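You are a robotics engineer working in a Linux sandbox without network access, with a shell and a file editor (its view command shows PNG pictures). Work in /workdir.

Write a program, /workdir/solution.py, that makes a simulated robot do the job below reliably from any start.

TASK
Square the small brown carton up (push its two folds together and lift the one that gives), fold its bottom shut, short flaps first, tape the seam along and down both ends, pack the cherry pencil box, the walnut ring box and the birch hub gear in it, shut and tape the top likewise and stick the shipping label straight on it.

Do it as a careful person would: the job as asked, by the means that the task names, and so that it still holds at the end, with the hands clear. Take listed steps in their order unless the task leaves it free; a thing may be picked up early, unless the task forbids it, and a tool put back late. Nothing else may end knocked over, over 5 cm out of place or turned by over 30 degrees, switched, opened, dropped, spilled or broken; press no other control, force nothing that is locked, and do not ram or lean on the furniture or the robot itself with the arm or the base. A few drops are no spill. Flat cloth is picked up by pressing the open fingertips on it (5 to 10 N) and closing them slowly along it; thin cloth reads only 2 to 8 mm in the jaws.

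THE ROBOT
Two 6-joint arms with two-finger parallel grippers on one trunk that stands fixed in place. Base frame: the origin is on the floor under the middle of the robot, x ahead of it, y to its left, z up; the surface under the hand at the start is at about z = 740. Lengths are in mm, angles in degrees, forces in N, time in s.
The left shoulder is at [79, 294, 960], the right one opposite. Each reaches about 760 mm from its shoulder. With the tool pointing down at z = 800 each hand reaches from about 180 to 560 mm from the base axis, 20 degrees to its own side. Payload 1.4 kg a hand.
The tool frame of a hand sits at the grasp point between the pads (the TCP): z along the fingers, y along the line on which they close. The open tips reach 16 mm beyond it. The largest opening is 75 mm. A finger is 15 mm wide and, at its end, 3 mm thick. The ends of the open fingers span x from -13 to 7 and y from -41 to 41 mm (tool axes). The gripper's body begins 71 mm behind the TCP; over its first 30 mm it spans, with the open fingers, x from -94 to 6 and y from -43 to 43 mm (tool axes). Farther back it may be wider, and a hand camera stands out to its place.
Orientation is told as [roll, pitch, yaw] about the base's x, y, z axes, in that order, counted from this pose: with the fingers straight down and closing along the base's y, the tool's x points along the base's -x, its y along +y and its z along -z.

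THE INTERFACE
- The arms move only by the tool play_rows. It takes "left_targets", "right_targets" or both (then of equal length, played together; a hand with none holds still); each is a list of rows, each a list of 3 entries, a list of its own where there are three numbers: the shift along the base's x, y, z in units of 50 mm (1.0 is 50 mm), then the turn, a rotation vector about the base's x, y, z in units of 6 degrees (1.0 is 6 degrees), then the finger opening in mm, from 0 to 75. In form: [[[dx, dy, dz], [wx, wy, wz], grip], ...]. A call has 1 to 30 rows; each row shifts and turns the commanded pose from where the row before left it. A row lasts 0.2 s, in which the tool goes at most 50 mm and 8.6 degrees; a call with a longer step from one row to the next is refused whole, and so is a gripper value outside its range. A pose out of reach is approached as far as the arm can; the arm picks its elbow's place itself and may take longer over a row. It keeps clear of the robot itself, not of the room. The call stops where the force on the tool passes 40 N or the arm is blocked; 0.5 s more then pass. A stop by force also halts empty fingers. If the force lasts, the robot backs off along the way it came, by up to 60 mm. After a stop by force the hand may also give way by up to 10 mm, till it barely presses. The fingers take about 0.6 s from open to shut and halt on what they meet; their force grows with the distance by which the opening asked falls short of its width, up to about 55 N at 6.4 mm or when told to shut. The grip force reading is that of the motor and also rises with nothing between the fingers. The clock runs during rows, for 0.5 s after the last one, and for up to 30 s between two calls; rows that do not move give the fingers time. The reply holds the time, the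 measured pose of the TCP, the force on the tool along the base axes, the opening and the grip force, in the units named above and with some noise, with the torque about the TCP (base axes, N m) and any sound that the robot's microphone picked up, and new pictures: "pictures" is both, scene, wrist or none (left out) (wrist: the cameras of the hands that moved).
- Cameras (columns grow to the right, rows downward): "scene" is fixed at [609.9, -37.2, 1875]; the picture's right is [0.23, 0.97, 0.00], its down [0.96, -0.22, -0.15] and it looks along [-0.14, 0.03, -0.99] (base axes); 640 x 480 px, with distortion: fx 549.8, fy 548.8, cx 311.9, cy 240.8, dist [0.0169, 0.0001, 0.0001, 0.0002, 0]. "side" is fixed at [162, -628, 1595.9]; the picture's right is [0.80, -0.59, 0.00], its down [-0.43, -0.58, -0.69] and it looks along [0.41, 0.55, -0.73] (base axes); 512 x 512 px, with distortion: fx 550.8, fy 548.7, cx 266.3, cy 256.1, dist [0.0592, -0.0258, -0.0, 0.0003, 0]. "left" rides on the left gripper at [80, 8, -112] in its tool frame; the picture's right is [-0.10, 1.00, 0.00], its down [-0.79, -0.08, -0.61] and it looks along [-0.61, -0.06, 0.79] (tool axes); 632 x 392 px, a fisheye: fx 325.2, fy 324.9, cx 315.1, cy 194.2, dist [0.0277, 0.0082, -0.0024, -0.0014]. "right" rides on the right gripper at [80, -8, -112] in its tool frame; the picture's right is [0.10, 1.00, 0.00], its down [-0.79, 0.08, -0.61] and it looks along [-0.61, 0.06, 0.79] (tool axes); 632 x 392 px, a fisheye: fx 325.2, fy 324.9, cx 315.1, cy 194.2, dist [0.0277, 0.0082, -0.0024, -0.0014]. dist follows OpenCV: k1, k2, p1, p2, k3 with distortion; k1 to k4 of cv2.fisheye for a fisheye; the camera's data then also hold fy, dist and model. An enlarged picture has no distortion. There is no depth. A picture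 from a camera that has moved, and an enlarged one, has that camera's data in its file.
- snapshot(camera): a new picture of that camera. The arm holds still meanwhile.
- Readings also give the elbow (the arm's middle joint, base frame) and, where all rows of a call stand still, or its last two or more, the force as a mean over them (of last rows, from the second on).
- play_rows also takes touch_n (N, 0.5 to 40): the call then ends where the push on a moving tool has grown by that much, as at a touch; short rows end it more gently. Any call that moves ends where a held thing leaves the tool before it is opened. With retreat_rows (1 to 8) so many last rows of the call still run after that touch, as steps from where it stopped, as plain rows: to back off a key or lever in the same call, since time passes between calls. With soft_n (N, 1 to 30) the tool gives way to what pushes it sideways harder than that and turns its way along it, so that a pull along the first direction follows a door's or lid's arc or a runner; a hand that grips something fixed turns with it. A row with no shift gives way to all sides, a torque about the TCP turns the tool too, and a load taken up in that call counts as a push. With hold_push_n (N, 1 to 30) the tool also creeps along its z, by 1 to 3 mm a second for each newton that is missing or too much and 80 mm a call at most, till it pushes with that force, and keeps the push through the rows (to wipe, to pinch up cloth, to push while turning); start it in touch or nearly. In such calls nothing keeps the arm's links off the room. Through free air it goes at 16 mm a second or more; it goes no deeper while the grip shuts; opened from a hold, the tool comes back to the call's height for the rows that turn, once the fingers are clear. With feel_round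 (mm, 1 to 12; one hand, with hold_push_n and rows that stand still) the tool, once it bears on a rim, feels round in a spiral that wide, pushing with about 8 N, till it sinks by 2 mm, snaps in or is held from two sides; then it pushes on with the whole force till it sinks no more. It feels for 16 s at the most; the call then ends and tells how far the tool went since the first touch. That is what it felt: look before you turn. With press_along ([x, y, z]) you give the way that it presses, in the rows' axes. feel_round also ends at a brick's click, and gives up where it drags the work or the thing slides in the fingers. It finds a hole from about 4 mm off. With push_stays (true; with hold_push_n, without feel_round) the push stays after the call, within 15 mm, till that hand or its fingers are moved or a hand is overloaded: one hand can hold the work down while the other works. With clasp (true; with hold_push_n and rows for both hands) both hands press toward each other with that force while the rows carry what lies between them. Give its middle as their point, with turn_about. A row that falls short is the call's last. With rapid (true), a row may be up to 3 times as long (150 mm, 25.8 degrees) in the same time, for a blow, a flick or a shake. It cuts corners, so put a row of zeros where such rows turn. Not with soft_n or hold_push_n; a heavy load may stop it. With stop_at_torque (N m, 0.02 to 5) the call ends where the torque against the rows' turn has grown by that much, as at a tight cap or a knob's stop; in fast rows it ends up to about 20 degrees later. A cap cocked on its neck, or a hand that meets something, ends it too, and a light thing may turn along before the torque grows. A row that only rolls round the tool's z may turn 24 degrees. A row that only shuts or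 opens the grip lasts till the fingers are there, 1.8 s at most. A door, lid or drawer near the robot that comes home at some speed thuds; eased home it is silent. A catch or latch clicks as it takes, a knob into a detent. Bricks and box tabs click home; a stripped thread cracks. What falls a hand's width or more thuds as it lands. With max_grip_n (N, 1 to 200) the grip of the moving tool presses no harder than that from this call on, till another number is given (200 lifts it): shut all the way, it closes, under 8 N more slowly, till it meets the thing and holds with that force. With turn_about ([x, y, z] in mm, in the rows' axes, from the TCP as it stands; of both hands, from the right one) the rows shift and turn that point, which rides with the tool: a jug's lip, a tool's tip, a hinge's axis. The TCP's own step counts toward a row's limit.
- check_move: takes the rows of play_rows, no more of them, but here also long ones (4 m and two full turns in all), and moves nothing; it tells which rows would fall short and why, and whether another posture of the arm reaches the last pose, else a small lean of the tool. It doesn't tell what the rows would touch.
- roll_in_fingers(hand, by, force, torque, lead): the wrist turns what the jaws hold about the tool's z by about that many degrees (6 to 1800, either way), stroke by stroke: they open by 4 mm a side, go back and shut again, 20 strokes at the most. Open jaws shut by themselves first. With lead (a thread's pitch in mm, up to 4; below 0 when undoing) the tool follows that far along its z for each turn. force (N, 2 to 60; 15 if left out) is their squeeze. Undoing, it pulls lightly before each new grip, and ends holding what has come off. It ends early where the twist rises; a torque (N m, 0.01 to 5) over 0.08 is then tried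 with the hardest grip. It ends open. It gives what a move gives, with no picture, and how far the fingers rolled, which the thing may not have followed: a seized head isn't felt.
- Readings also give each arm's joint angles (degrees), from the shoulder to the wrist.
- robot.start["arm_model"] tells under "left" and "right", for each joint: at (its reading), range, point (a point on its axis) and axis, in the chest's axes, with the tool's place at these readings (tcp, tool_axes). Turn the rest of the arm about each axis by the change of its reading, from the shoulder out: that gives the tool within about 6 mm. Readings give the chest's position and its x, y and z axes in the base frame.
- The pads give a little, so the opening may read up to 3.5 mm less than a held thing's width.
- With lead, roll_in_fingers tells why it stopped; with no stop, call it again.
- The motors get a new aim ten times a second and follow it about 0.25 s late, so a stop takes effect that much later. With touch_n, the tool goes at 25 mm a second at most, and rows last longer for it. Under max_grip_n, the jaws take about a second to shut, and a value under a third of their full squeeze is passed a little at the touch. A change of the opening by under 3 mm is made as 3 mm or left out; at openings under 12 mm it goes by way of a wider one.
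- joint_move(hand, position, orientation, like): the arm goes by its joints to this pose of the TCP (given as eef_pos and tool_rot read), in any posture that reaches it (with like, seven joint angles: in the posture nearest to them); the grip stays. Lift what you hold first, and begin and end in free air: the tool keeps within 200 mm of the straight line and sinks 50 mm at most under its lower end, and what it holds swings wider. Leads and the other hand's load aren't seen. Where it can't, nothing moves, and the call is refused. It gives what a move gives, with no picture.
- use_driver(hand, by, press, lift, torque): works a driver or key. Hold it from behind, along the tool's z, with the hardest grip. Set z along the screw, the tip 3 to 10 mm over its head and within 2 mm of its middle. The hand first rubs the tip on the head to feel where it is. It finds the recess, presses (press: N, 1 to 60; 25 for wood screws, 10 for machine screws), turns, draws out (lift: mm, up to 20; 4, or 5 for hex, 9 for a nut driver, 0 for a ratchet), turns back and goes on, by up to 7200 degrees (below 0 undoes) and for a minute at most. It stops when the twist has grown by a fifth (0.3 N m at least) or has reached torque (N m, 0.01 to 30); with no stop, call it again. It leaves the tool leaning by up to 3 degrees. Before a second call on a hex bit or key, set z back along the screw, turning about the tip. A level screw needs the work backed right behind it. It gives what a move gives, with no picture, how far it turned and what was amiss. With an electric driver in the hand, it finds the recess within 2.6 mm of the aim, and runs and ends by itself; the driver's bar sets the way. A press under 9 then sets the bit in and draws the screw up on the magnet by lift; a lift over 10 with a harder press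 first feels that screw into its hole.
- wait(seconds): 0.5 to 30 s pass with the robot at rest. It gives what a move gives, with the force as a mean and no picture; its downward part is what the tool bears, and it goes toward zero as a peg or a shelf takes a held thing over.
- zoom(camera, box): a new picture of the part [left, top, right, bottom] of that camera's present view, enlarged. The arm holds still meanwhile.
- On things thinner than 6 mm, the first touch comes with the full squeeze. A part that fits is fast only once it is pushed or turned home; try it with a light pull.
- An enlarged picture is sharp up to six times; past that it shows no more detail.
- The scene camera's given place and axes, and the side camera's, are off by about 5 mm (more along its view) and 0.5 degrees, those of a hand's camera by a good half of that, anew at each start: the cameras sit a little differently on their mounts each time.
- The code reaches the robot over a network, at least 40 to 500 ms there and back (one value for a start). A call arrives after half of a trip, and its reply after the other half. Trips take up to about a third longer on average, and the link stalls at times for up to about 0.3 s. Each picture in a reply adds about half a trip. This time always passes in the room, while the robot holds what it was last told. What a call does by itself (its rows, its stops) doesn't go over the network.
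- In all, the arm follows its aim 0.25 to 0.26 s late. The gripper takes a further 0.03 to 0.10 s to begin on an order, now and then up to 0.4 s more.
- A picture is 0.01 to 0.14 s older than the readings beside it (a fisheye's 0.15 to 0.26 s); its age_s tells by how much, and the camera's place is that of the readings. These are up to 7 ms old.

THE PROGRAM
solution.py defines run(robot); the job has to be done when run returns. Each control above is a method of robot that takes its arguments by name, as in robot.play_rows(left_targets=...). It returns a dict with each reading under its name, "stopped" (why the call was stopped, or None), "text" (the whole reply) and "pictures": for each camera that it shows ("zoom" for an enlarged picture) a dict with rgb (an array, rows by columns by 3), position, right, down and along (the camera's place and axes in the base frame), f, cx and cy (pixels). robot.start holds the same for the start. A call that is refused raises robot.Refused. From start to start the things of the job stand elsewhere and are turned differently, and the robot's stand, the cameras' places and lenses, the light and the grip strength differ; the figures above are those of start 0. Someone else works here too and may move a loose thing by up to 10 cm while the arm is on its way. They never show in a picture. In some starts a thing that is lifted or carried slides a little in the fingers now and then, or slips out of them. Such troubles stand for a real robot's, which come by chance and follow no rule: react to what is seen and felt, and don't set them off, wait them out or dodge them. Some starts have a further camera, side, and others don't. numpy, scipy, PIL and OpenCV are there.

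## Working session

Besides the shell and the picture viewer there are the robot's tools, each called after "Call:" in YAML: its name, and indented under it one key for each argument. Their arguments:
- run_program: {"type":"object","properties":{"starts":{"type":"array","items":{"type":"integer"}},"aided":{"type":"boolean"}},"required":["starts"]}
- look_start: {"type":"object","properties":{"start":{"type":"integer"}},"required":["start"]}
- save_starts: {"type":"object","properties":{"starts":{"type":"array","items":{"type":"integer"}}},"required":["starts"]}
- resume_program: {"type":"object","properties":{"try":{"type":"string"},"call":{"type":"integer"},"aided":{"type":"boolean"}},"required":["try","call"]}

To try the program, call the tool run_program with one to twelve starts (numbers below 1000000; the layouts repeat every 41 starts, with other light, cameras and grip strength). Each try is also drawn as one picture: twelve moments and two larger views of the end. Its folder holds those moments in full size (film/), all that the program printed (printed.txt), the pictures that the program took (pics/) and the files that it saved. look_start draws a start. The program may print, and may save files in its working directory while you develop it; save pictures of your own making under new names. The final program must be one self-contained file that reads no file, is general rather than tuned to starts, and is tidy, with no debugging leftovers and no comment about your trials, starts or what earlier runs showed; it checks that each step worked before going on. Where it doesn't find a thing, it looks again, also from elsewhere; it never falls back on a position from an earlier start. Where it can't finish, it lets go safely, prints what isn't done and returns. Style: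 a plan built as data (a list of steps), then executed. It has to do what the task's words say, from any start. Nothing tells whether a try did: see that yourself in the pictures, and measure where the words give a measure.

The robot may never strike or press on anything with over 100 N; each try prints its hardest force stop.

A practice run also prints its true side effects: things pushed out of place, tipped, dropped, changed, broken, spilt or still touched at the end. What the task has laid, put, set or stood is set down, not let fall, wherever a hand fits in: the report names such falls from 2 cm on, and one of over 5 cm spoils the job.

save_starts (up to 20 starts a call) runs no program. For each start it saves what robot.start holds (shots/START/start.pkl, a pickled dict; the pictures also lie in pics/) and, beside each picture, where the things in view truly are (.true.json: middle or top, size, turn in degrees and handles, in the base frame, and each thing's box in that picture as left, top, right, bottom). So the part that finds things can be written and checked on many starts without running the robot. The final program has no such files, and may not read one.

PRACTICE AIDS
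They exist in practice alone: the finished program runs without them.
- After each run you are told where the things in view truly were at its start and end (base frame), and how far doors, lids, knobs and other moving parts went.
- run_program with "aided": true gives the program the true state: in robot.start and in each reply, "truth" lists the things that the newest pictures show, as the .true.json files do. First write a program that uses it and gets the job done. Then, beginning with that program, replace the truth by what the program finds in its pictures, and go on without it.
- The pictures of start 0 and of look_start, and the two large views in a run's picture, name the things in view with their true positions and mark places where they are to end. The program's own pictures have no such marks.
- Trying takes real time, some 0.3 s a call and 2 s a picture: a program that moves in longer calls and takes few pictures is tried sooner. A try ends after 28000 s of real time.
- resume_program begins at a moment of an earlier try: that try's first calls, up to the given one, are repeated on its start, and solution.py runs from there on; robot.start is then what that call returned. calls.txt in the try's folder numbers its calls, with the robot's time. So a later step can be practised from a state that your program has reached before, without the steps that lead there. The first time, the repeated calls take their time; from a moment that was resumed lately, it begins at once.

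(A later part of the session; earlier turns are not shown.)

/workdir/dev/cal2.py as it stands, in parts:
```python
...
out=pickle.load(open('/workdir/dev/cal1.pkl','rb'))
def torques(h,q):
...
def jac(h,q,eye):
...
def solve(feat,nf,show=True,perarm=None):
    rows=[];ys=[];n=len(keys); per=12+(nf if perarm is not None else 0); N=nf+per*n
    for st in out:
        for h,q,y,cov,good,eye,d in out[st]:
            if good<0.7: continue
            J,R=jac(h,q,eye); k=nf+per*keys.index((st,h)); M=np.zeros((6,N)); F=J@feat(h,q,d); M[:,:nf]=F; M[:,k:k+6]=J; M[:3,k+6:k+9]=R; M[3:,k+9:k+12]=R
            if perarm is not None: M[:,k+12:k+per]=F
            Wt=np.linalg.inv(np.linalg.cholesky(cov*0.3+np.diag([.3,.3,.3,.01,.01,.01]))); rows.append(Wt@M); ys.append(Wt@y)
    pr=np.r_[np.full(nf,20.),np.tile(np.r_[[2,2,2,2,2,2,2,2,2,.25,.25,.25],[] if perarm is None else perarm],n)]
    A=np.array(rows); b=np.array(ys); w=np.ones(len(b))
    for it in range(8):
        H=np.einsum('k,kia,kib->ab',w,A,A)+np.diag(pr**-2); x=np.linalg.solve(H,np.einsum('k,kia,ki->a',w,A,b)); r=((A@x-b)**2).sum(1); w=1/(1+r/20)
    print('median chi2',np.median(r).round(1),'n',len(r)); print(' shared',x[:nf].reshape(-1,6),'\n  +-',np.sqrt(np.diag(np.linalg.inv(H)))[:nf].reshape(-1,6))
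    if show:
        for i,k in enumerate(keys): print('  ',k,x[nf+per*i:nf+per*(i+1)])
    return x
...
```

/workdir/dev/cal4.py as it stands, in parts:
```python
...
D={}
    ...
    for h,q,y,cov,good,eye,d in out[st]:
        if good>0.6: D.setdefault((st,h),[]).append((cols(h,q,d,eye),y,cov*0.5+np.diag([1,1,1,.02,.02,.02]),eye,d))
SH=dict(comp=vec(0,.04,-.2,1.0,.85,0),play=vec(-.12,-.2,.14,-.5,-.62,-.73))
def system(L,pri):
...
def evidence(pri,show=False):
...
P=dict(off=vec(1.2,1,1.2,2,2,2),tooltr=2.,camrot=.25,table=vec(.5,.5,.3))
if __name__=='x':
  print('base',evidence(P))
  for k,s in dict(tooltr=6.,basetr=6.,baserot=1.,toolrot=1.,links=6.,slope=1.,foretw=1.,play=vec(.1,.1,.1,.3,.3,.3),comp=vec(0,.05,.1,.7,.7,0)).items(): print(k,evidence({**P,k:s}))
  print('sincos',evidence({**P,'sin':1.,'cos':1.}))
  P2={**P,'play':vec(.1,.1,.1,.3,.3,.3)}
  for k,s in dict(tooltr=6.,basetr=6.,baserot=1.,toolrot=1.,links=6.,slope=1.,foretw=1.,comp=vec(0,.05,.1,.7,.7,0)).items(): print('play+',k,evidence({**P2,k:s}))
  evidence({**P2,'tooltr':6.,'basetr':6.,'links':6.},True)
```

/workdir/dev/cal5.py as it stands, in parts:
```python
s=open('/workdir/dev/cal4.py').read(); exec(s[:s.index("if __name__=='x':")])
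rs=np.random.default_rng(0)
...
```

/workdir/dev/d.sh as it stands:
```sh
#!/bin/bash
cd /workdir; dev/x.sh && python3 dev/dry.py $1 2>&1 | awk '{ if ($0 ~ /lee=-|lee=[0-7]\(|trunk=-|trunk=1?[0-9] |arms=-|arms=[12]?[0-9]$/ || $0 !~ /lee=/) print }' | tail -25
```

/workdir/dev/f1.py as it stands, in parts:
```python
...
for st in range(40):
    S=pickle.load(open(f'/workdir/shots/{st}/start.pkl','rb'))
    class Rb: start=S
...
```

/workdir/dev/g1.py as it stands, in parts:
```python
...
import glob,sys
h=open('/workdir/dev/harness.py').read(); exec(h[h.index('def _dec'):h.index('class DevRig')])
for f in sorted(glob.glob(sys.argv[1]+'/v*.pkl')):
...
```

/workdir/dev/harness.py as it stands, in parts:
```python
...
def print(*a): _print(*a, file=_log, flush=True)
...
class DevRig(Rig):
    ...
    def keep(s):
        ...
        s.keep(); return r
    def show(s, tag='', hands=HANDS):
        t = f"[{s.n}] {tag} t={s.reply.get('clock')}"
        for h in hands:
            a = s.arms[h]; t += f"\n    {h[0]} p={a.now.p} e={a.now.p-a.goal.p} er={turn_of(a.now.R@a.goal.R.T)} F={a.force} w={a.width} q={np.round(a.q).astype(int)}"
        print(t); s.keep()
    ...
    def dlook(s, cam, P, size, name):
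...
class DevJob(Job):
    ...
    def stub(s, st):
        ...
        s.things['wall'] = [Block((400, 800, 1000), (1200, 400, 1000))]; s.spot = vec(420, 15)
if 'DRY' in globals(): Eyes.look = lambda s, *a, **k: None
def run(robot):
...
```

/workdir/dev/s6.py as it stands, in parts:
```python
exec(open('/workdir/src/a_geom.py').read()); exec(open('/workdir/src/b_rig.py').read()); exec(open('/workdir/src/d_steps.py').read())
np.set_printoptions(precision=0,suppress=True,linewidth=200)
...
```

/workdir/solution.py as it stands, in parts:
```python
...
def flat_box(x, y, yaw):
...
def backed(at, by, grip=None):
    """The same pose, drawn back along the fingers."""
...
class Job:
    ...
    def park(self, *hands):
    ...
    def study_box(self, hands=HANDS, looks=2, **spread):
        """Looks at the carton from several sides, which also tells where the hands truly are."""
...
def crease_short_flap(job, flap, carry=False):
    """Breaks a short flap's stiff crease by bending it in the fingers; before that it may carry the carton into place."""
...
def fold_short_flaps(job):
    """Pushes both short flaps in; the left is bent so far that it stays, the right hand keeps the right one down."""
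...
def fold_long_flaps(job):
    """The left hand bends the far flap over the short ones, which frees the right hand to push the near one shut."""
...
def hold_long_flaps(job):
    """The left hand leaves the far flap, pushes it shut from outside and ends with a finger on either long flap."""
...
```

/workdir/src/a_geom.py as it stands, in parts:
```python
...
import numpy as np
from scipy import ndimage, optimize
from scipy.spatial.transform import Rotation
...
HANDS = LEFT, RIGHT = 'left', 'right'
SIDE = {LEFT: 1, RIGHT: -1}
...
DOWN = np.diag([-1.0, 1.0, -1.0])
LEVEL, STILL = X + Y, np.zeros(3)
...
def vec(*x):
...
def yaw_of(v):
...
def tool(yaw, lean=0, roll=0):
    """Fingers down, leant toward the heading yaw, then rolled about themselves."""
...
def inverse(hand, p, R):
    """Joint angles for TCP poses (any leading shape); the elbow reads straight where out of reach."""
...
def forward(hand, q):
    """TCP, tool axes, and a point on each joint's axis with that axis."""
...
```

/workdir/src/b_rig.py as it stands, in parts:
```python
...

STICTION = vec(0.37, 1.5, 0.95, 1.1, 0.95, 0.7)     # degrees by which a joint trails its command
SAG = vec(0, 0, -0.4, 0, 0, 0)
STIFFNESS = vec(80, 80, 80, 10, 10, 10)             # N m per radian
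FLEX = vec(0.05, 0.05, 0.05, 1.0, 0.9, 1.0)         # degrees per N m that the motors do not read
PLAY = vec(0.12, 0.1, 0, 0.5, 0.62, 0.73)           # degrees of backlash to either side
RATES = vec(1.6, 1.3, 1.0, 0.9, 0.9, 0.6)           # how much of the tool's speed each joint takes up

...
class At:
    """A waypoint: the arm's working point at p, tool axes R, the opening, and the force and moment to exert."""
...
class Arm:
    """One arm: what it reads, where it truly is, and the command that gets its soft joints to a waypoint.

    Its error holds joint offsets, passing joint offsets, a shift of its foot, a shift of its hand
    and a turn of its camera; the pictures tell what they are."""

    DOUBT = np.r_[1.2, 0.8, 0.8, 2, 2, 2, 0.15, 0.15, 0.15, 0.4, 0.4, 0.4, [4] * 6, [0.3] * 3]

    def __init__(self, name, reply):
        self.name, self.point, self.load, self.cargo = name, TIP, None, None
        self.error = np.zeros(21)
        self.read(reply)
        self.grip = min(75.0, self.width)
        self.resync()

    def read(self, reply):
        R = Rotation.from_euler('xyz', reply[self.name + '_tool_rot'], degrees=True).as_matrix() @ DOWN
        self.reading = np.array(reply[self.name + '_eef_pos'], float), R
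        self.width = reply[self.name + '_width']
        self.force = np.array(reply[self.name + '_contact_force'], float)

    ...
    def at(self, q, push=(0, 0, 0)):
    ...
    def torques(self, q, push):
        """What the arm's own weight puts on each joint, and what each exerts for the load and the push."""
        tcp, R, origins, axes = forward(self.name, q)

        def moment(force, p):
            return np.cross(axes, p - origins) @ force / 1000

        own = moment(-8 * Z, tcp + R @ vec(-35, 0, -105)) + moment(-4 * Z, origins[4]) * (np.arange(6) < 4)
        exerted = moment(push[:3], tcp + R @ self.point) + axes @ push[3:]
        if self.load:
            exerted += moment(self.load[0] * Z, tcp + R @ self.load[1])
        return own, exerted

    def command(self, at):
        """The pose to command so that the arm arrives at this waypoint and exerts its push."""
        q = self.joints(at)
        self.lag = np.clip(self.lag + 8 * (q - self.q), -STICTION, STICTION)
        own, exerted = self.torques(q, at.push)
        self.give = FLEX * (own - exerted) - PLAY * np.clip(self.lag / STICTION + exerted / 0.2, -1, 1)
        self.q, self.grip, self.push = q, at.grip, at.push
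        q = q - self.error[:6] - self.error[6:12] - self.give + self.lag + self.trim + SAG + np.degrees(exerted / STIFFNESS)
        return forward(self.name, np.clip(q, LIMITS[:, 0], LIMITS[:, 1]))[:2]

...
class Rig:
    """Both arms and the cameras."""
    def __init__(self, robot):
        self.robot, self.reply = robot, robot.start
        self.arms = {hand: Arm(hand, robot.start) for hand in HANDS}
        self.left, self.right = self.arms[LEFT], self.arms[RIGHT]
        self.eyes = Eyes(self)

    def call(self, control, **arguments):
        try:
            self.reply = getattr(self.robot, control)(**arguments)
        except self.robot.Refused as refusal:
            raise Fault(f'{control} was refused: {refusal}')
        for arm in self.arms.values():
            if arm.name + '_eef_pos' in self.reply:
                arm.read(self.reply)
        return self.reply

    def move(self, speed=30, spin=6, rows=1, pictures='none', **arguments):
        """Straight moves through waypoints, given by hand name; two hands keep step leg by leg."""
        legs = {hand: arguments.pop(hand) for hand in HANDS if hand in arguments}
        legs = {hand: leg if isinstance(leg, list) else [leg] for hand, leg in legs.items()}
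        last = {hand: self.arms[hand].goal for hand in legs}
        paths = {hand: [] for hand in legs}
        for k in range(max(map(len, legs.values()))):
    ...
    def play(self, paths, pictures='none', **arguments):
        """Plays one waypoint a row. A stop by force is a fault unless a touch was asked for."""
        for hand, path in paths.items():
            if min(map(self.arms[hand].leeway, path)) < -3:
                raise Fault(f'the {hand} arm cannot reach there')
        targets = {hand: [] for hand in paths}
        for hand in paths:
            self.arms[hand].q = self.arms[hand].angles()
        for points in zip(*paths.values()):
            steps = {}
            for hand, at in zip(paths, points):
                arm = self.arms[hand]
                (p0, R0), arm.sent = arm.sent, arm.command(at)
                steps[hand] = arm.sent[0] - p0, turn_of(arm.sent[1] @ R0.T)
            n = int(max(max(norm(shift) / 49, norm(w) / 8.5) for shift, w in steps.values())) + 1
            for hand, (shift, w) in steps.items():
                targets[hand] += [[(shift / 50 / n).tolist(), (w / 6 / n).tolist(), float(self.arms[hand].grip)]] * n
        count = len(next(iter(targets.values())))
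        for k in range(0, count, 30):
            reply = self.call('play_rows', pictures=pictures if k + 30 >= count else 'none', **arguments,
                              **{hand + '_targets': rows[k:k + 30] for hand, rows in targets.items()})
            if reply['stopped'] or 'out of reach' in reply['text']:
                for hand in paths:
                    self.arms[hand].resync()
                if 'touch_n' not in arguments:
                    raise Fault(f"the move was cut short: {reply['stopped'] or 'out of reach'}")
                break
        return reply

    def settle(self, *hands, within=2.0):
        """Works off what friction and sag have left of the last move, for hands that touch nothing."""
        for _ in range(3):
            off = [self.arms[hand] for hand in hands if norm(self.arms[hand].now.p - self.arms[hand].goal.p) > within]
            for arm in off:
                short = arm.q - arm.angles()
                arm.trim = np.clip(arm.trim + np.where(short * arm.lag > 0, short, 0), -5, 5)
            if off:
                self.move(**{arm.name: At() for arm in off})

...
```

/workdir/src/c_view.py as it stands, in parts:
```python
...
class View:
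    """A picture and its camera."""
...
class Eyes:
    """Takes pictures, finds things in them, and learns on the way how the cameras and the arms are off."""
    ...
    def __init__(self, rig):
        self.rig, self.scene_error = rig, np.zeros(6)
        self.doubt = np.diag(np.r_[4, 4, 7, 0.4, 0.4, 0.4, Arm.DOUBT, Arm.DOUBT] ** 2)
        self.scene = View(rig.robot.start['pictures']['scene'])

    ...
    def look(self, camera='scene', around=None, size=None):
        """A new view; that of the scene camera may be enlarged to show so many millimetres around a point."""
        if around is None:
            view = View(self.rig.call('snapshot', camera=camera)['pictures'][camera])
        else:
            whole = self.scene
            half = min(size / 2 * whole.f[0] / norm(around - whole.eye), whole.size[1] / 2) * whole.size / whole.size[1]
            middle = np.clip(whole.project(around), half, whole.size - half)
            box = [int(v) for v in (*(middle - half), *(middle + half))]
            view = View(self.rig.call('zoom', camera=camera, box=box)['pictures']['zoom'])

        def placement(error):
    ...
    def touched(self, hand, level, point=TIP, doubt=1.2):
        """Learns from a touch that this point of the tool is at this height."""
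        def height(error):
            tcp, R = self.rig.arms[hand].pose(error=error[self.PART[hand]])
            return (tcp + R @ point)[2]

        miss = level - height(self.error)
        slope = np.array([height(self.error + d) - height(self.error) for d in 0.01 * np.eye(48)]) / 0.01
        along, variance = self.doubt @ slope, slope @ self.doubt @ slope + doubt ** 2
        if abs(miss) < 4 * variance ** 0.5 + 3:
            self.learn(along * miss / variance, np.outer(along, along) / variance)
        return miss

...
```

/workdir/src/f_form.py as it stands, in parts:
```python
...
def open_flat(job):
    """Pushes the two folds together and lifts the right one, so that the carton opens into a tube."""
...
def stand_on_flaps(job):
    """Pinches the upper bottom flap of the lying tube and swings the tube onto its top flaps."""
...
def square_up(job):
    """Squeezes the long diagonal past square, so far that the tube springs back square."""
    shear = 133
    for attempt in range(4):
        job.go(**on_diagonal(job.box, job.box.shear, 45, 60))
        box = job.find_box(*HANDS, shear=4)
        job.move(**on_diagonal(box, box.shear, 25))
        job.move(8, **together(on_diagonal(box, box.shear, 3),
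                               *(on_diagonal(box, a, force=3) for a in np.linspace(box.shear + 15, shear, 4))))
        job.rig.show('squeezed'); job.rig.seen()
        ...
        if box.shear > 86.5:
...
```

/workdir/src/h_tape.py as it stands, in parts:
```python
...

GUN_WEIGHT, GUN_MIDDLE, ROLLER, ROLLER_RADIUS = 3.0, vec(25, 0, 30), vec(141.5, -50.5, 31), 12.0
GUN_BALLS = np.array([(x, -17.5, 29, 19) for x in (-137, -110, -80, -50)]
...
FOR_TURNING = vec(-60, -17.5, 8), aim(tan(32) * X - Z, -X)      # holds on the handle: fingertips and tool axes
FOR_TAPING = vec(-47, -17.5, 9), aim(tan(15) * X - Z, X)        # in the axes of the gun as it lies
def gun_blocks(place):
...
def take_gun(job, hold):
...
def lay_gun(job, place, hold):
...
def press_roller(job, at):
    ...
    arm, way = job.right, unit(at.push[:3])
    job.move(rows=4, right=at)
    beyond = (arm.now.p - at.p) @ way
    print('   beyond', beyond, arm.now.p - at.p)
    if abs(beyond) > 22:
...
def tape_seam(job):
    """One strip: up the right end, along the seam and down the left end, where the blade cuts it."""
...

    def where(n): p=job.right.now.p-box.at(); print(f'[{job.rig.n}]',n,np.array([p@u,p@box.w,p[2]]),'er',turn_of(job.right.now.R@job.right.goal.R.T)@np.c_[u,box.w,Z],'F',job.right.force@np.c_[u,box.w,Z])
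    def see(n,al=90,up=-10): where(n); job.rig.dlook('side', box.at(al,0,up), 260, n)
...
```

```bash
cd /workdir && python3 - <<'E'
s=open('dev/cal4.py').read()
s=s.replace("cov*0.5+np.diag([1,1,1,.02,.02,.02])","cov*0.3+np.diag([.3,.3,.3,.01,.01,.01])").replace("good>0.6","good>0.7")
s=s.replace("SH=dict(comp=vec(0,.04,-.2,1.0,.85,0),play=vec(-.12,-.2,.14,-.5,-.62,-.73))","SH=dict(comp=vec(0,.03,.06,.43,.2,0),play=vec(-.13,-.09,-.04,-.07,-.07,-.05))")
s=s[:s.index("if __name__=='x'")]+'''if __name__=='x':
  opts=dict(tooltr=6.,basetr=5.,baserot=.7,toolrot=1.,links=5.,slope=.7,foretw=1.,play=vec(.1,.1,.1,.1,.1,.1),comp=vec(0,.05,.1,.3,.3,0),sin=1.,cos=1.,camrot=.5)
  for it in range(6):
    e0=evidence(P); r={k:evidence({**P,k:s})-e0 for k,s in opts.items()}; print(e0,r); k=min(r,key=r.get)
    if r[k]>-8: break
    P[k]=opts.pop(k)
  evidence(P,True)
'''
open('dev/cal4.py','w').write(s)
E
python3 dev/cal4.py | sed 's/  */ /g'
```

```text
4493 {'tooltr': -48, 'basetr': -616, 'baserot': -159, 'toolrot': 42, 'links': -262, 'slope': -178, 'foretw': 21, 'play': -76, 'comp': -282, 'sin': -117, 'cos': -173, 'camrot': 12}
3877 {'tooltr': 28, 'baserot': -170, 'toolrot': 45, 'links': 25, 'slope': 69, 'foretw': 37, 'play': 38, 'comp': -13, 'sin': 134, 'cos': 43, 'camrot': 14}
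3707 {'tooltr': 28, 'toolrot': 51, 'links': 34, 'slope': 103, 'foretw': 44, 'play': 46, 'comp': -1, 'sin': 142, 'cos': 76, 'camrot': 19}
(22, 'left') 16.9 off[-0.7 0.6 -0.8 4.6 -2.4 0.2] tooltr[-5.5 0.5 0.7] camrot[-0.3 -0. -0. ] table[ 0.1 0. -0.3] basetr[13.7 2.7 -6.5] baserot[-0.2 -0.8 0.2]
(22, 'right') 16.2 off[-0.4 0.8 -0.2 0.2 -1.6 2.8] tooltr[ 2.6 -0.1 -2.9] camrot[-0.1 -0.2 0. ] table[-0. -0.1 0.2] basetr[-0.4 -8.2 -1.7] baserot[-0. -1.1 -0.1]
(36, 'left') 16.4 off[ 0.1 0.4 -0. 1.2 1. 0.2] tooltr[-0.2 1.8 1.3] camrot[ 0. 0.3 -0.1] table[ 0. -0. -0.1] basetr[ 4.3 -0.1 -0.1] baserot[-0.2 -0.5 -0. ]
(36, 'right') 9.7 off[ 0.1 0.7 -0.8 2.4 0.7 1.9] tooltr[ 2.1 1.2 -2.7] camrot[ 0. -0.1 -0. ] table[ 0.1 -0. 0.1] basetr[ 6.7 -2.3 0.6] baserot[ 0.3 -0.3 0. ]
(39, 'left') 11.5 off[-0.9 0.2 -0.8 3.5 -2.4 -0.3] tooltr[ 1.7 3.4 -1.9] camrot[-0.3 -0.4 -0.1] table[ 0.1 0. -0.2] basetr[ 8.6 1. -3.5] baserot[0.3 0.1 0.3]
(39, 'right') 18.5 off[-0.5 0.1 -0.2 -2. -2.8 0.2] tooltr[ 3.7 0.4 -3.1] camrot[-0.1 -0. -0. ] table[-0.1 -0.1 0. ] basetr[-7.6 -7.6 3.5] baserot[-0.2 -0.1 -0.2]
(21, 'left') 14.1 off[ 0.2 0.1 -0.9 0.1 0.6 -4.4] tooltr[ 2.1 -1.9 -1.8] camrot[ 0.1 -0. 0.1] table[-0. -0. 0.1] basetr[-0.8 -2.2 0.5] baserot[ 0.1 0.2 -0.1]
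(21, 'right') 12.7 off[-0.6 1.1 -0.1 -1.9 -2.7 -0.6] tooltr[ 5.5 0.9 -1.6] camrot[-0.1 -0.1 -0.1] table[-0. -0.1 0. ] basetr[-4. -5.4 5.1] baserot[ 0. -0.5 -0.2]
(0, 'left') 21.7 off[-0.1 0.3 -0.3 6.2 -0.1 0.5] tooltr[-0.8 0.1 -1. ] camrot[-0.3 -0. -0. ] table[ 0.2 0. -0.5] basetr[20.2 0.4 -2.6] baserot[ 0.6 -0.9 0. ]
(0, 'right') 20.5 off[-0.2 -0.5 0.3 -2.3 0.2 1.4] tooltr[ 0.1 -0.5 1.2] camrot[ 0. -0.3 0. ] table[-0.1 -0. -0.1] basetr[-7.6 -1.2 -0.5] baserot[ 0.5 0.1 -0.1]
(24, 'left') 13.9 off[ 0.1 0.7 -0.1 -3.6 -0.8 -1.1] tooltr[ 4.4 -1.3 -3.1] camrot[-0.2 0.1 0.1] table[-0.1 0. 0.2] basetr[-10.6 2.9 0.9] baserot[-0.1 -1. -0. ]
(24, 'right') 12.8 off[-0.2 0.1 -0.6 1.5 0.2 1.1] tooltr[0.5 0.5 1.9] camrot[ 0.5 0.1 -0. ] table[ 0. -0. 0.1] basetr[ 2.5 -1.9 -10.2] baserot[ 0.4 -1.2 -0.1]
```

```bash
cd /workdir && cat > dev/cal7.py <<'E'
s=open('/workdir/dev/cal4.py').read(); exec(s[:s.index("if __name__=='x'")])
P=dict(off=vec(.6,.6,.6,2.8,1.8,1.8),tooltr=2.5,camrot=.25,table=vec(.5,.5,.3),basetr=6.,baserot=.6)
print('free',evidence(P))
def ref(h,p,R):
    q=inverse(h,p,R); return jac(h,q,p)[0][:3]
def setref(f):
    for (st,h),L in D.items():
        Jr=f(st,h)
        for c,*_ in L: c['off2']=c['off']-np.vstack([Jr,0*Jr])
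P2={('off2' if k=='off' else k):v for k,v in P.items()}; P2['basetr']=3.
for x,y,z,lean in ((400,150,800,0),(400,300,800,0),(400,150,800,30),(400,300,900,30),(450,200,800,45),(400,250,850,20)):
    def f(st,h):
        p=vec(x,y*SIDE[h],z); return ref(h,p,tool(yaw_of(p-vec(60,300*SIDE[h],0)),lean))
    setref(f); print(x,y,z,lean,evidence(P2))
def start(st,h):
    S=pickle.load(open(f'/workdir/shots/{st}/start.pkl','rb')); a=Arm(h,S); return ref(h,*a.reading)
setref(start); print('start',evidence(P2))
for k in (.6,.75,.9):
    setref(lambda st,h:k*ref(h,vec(400,250*SIDE[h],800),tool(-8*SIDE[h],0))); print('k',k,evidence(P2))
E
python3 dev/cal7.py
```

```text
free 3667
400 150 800 0 3619
400 300 800 0 3601
400 150 800 30 3655
400 300 900 30 3637
450 200 800 45 3690
400 250 850 20 3619
start 3638
k 0.6 3614
k 0.75 3604
k 0.9 3601
```

```bash
cd /workdir && cat > dev/cal8.py <<'E'
__name__='x'; exec(open('/workdir/dev/cal2.py').read())
for key in [(st,h) for st in out for h in HANDS]:
    L=[(q,d) for h,q,y,cov,good,eye,d in out[key[0]] if h==key[1]]; h=key[1]
    e=np.array([inverse(h,*d['sent'])-q for q,d in L]); s=np.array([d['lag']/STICTION for q,d in L])
    print(key,'fric',np.array([np.polyfit(s[:,k],e[:,k],1) for k in range(6)]).T.round(1).tolist())
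L=[(h,q,d) for st in out for h,q,y,cov,good,eye,d in out[st]]
e=np.array([inverse(h,*d['sent'])-q for h,q,d in L]); s=np.array([d['lag']/STICTION for h,q,d in L]); t=np.array([torques(h,q) for h,q,d in L]); cr=np.array([q-inverse(h,*d['r0']) for h,q,d in L])
for k in range(6):
    A=np.c_[s[:,k],s[:,k]*np.abs(t[:,k]),np.ones(len(e)),t[:,k]]; x=np.linalg.lstsq(A,e[:,k],rcond=None)[0]; A2=A[:,[0,2]]; x2=np.linalg.lstsq(A2,e[:,k],rcond=None)[0]
    print(k+1,x,(A@x-e[:,k]).std().round(2),'| simple',x2,(A2@x2-e[:,k]).std().round(2),'| |t| mean',np.abs(t[:,k]).mean().round(2),'creep',np.abs(cr[:,k]).mean().round(2))
E
python3 dev/cal8.py
```

```text
(22, 'left') fric [[0.4, 1.2, 1.0, 0.9, 1.0, 0.8], [0.1, -0.0, -0.5, -0.1, -0.1, 0.2]]
(22, 'right') fric [[0.2, 1.1, 0.9, 1.3, 0.9, 1.1], [0.2, -0.1, 0.0, -0.0, 0.1, 0.0]]
(36, 'left') fric [[0.4, 1.3, 0.7, 1.2, 1.2, 0.9], [0.0, 0.1, -0.3, -0.1, 0.0, -0.0]]
(36, 'right') fric [[0.4, 1.1, 1.1, 1.3, 1.2, 0.7], [-0.1, 0.2, -0.4, -0.0, -0.1, -0.1]]
(39, 'left') fric [[0.3, 1.4, 0.9, 1.0, 1.1, 0.9], [-0.1, -0.1, -0.2, 0.1, -0.0, -0.0]]
(39, 'right') fric [[0.2, 1.0, 1.1, 1.1, 0.9, 0.8], [0.0, 0.2, -0.5, 0.2, 0.0, 0.1]]
(21, 'left') fric [[0.3, 1.3, 1.3, 1.5, 1.2, 1.0], [0.1, -0.0, -0.5, 0.1, 0.0, 0.2]]
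(21, 'right') fric [[0.4, 0.9, 1.1, 1.3, 0.9, 0.6], [0.0, -0.0, -0.2, 0.1, 0.0, -0.0]]
(0, 'left') fric [[0.2, 1.2, 0.9, 1.4, 0.9, 0.8], [0.0, 0.0, -0.1, 0.1, 0.0, 0.1]]
(0, 'right') fric [[0.4, 1.1, 1.0, 1.0, 1.0, 0.7], [-0.1, 0.2, -0.4, -0.0, -0.1, 0.0]]
(24, 'left') fric [[0.4, 0.9, 0.9, 1.1, 1.0, 0.7], [0.0, -0.1, -0.1, -0.3, -0.0, 0.2]]
(24, 'right') fric [[0.3, 1.0, 1.0, 1.3, 1.1, 0.7], [-0.2, -0.2, -0.1, -0.0, -0.1, -0.2]]
1 [0.33 0.   0.01 0.  ] 0.25 | simple [0.33 0.01] 0.25 | |t| mean 0.0 creep 0.05
2 [ 0.4   0.13 -0.03 -0.02] 0.31 | simple [1.14 0.02] 0.45 | |t| mean 6.13 creep 0.08
3 [ 0.13  0.18  0.11 -0.08] 0.45 | simple [ 0.98 -0.26] 0.46 | |t| mean 4.61 creep 0.14
4 [ 1.04  0.31  0.05 -0.05] 0.53 | simple [1.19 0.  ] 0.54 | |t| mean 0.46 creep 0.75
5 [ 0.98  0.18 -0.01 -0.17] 0.22 | simple [ 1.03 -0.02] 0.23 | |t| mean 0.23 creep 0.62
6 [ 0.77  1.05  0.04 -0.23] 0.33 | simple [0.8  0.04] 0.33 | |t| mean 0.03 creep 0.71
```

```bash
cd /workdir && python3 - <<'E'
s=open('src/b_rig.py').read()
s=s.replace('''STICTION = vec(0.37, 1.5, 0.95, 1.1, 0.95, 0.7)     # degrees by which a joint trails its command
SAG = vec(0, 0, -0.4, 0, 0, 0)
STIFFNESS = vec(80, 80, 80, 10, 10, 10)             # N m per radian
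FLEX = vec(0.05, 0.05, 0.05, 1.0, 0.9, 1.0)         # degrees per N m that the motors do not read
PLAY = vec(0.12, 0.1, 0, 0.5, 0.62, 0.73)           # degrees of backlash to either side
''','''STICTION = vec(0.33, 0.4, 0.15, 1.05, 1.0, 0.78)    # degrees by which an unloaded joint trails its command
DRAG = vec(0.1, 0.13, 0.18, 0.35, 0.2, 0.2)         # and so many more for each N m on it
SAG = vec(0, 0, -0.27, 0, 0, 0)
STIFFNESS = vec(80, 80, 80, 10, 10, 10)             # N m per radian
FLEX = vec(0.1, 0.03, 0.06, 0.35, 0.2, 0.2)         # degrees per N m that the motors do not read
''')
s=s.replace("DOUBT = np.r_[1.2, 0.8, 0.8, 2, 2, 2, 0.15, 0.15, 0.15, 0.4, 0.4, 0.4, [4] * 6, [0.3] * 3]","DOUBT = np.r_[0.6, 0.7, 0.7, 2.8, 1.8, 1.8, [0.12] * 3, [0.25] * 3, [3] * 6, [0.25] * 3]")
s=s.replace('''    def read(self, reply):''','''    def doubt(self):
        """The error's covariance before any picture: joint offsets hardly show at a hand that points down."""
        tcp, _, origins, axes = forward(self.name, inverse(self.name, vec(400, 280 * SIDE[self.name], 800), DOWN))
        root = np.diag(self.DOUBT)
        root[12:15, :6] = -0.85 * np.radians(np.cross(axes, tcp - origins)).T * self.DOUBT[:6]
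        return root @ root.T

    def read(self, reply):''')
s=s.replace('''        own = moment(-8 * Z, tcp + R @ vec(-35, 0, -105)) + moment(-4 * Z, origins[4]) * (np.arange(6) < 4)
''','''        own = moment(-8 * Z, tcp + R @ vec(-35, 0, -105))
        own += sum(moment(-weight * Z, origins[k]) * (np.arange(6) < k) for k, weight in ((2, 12), (3, 7), (4, 4)))
''')
s=s.replace('''        self.lag = np.clip(self.lag + 8 * (q - self.q), -STICTION, STICTION)
        own, exerted = self.torques(q, at.push)
        self.give = FLEX * (own - exerted) - PLAY * np.clip(self.lag / STICTION + exerted / 0.2, -1, 1)
''','''        own, exerted = self.torques(q, at.push)
        friction = STICTION + DRAG * np.abs(own - exerted)
        self.lag, self.give = np.clip(self.lag + 8 * (q - self.q), -friction, friction), FLEX * (own - exerted)
''')
s=s.replace("self.robot, self.reply = robot, robot.start\n","self.robot, self.reply, self.rested = robot, robot.start, True\n")
s=s.replace('''                arm.read(self.reply)
        return self.reply
''','''                arm.read(self.reply)
        return self.reply

    def rest(self):
        """Lets the arms creep to a stop."""
        if not self.rested:
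            self.call('wait', seconds=0.7)
        self.rested = True
''')
s=s.replace("        count = len(next(iter(targets.values())))\n","        count, self.rested = len(next(iter(targets.values()))), False\n")
s=s.replace('''        for _ in range(3):
            off = [''','''        for _ in range(3):
            self.rest()
            off = [''')
open('src/b_rig.py','w').write(s)
s=open('src/c_view.py').read()
s=s.replace("self.doubt = np.diag(np.r_[4, 4, 7, 0.4, 0.4, 0.4, Arm.DOUBT, Arm.DOUBT] ** 2)","self.doubt = linalg.block_diag(np.diag(vec(4, 4, 7, 0.4, 0.4, 0.4) ** 2), rig.left.doubt(), rig.right.doubt())")
s=s.replace('''        if around is None:
            view = View(''','''        self.rig.rest()
        if around is None:
            view = View(''')
s=s.replace('''        miss = level - height(self.error)
''','''        self.rig.rest()
        miss = level - height(self.error)
''')
open('src/c_view.py','w').write(s)
s=open('src/a_geom.py').read(); s=s.replace("from scipy import ndimage, optimize","from scipy import linalg, ndimage, optimize"); open('src/a_geom.py','w').write(s)
s=open('src/h_tape.py').read(); s=s.replace("ROLLER_RADIUS = 3.0,","ROLLER_RADIUS = 3.8,").replace('''    job.move(rows=4, right=at)
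    beyond''','''    job.move(rows=4, right=at)
    job.rig.rest()
    beyond''').replace("    def where(n): p=","    def where(n): job.rig.rest(); p=")
open('src/h_tape.py','w').write(s)
s=open('src/f_form.py').read(); s=s.replace("shear = 133","shear = 138"); open('src/f_form.py','w').write(s)
s=open('dev/harness.py').read(); s=s.replace("    def show(s, tag='', hands=HANDS):\n","    def show(s, tag='', hands=HANDS):\n        if not getattr(s, 'verbose', False): return\n").replace("if 'DRY' in globals(): Eyes.look = lambda s, *a, **k: None","if 'DRY' in globals(): Eyes.look = lambda s, *a, **k: None; Rig.rest = lambda s: None"); open('dev/harness.py','w').write(s)
E
sed -n '/^def exp/,/^# ---- dev/p' runs/046_start22/solution.py | head; cat > dev/e.py <<'E'
def exp(robot):
    j = DevJob(robot); b=j.rig; j.stub(22); j.sk=False; j.spot=vec(420,15)
    j.gun=vec(439,-449,10); j.things['gun']=gun_blocks(j.gun)
    j.box=flat_box(445,-23,-90); j.park(*HANDS); j.study_box(); open_flat(j); stand_on_flaps(j); square_up(j); j.spot=vec(412,-60); print('SQUARED',b.n)
    crease_short_flap(j,RIGHT,True); crease_short_flap(j,LEFT,True); fold_short_flaps(j); fold_long_flaps(j); hold_long_flaps(j); print('HELD',b.n)
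    take_gun(j,FOR_TURNING); lay_gun(j,vec(425,-510,46),FOR_TURNING); j.right.point=take_gun(j,FOR_TAPING); b.keep(); print('READY',b.n)
    tape_seam(j)
    j.move(rows=3,left=At(push=STILL)); j.move(15,left=backed(j.left.goal,70))
    b.dlook('scene',j.box.at(),350,'all'); b.dlook('side',j.box.middle,350,'all')
E
dev/d.sh
```

```text
def exp(robot):
    j = DevJob(robot); j.stub(22); j.park(*HANDS)
    j.box = flat_box(444,-32,-87) if 'DRY' not in globals() else flat_box(445,-23,-90)
    j.study_box()
    open_flat(j); stand_on_flaps(j); square_up(j)
hold_long_flaps:1151 l n=6 lee=55(J4) trunk=66 table=182 dq=2 | arms=29
hold_long_flaps:1153 l n=5 lee=63(J4) trunk=66 table=180 dq=0 | r n=5 lee=48(J5) trunk=66 table=178 dq=0 | arms=29
```

```bash
cd /workdir; ls; ls src dev; wc -l src/*.py
```

```text
__pycache__
dev
pics
runs
shots
solution.py
src
start0
dev:
L.py
cal1.pkl
cal1.py
cal2.py
cal3.py
cal4.py
cal5.py
cal6.py
cal7.py
cal8.py
core.py
d.sh
dry.py
e.py
f1.py
g1.py
g2.py
harness.py
k.py
kin.py
last.sh
lay.py
lay2.py
lay3.py
lib0.py
lib1.py
m0.png
m1.png
mk.sh
mont.py
old_steps.py
q.py
rect.py
s1.py
s10.py
s11.py
s12.py
s2.py
s3.py
s4.py
s5.py
s6.py
s7.py
s8.py
s9.py
t.png
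x.sh

src:
a_geom.py
a_solid.py
b_rig.py
c_view.py
d_box.py
e_job.py
f_form.py
g_flaps.py
h_tape.py
  178 src/a_geom.py
   25 src/a_solid.py
  263 src/b_rig.py
  303 src/c_view.py
   63 src/d_box.py
   83 src/e_job.py
  101 src/f_form.py
  141 src/g_flaps.py
  105 src/h_tape.py
 1262 total
```

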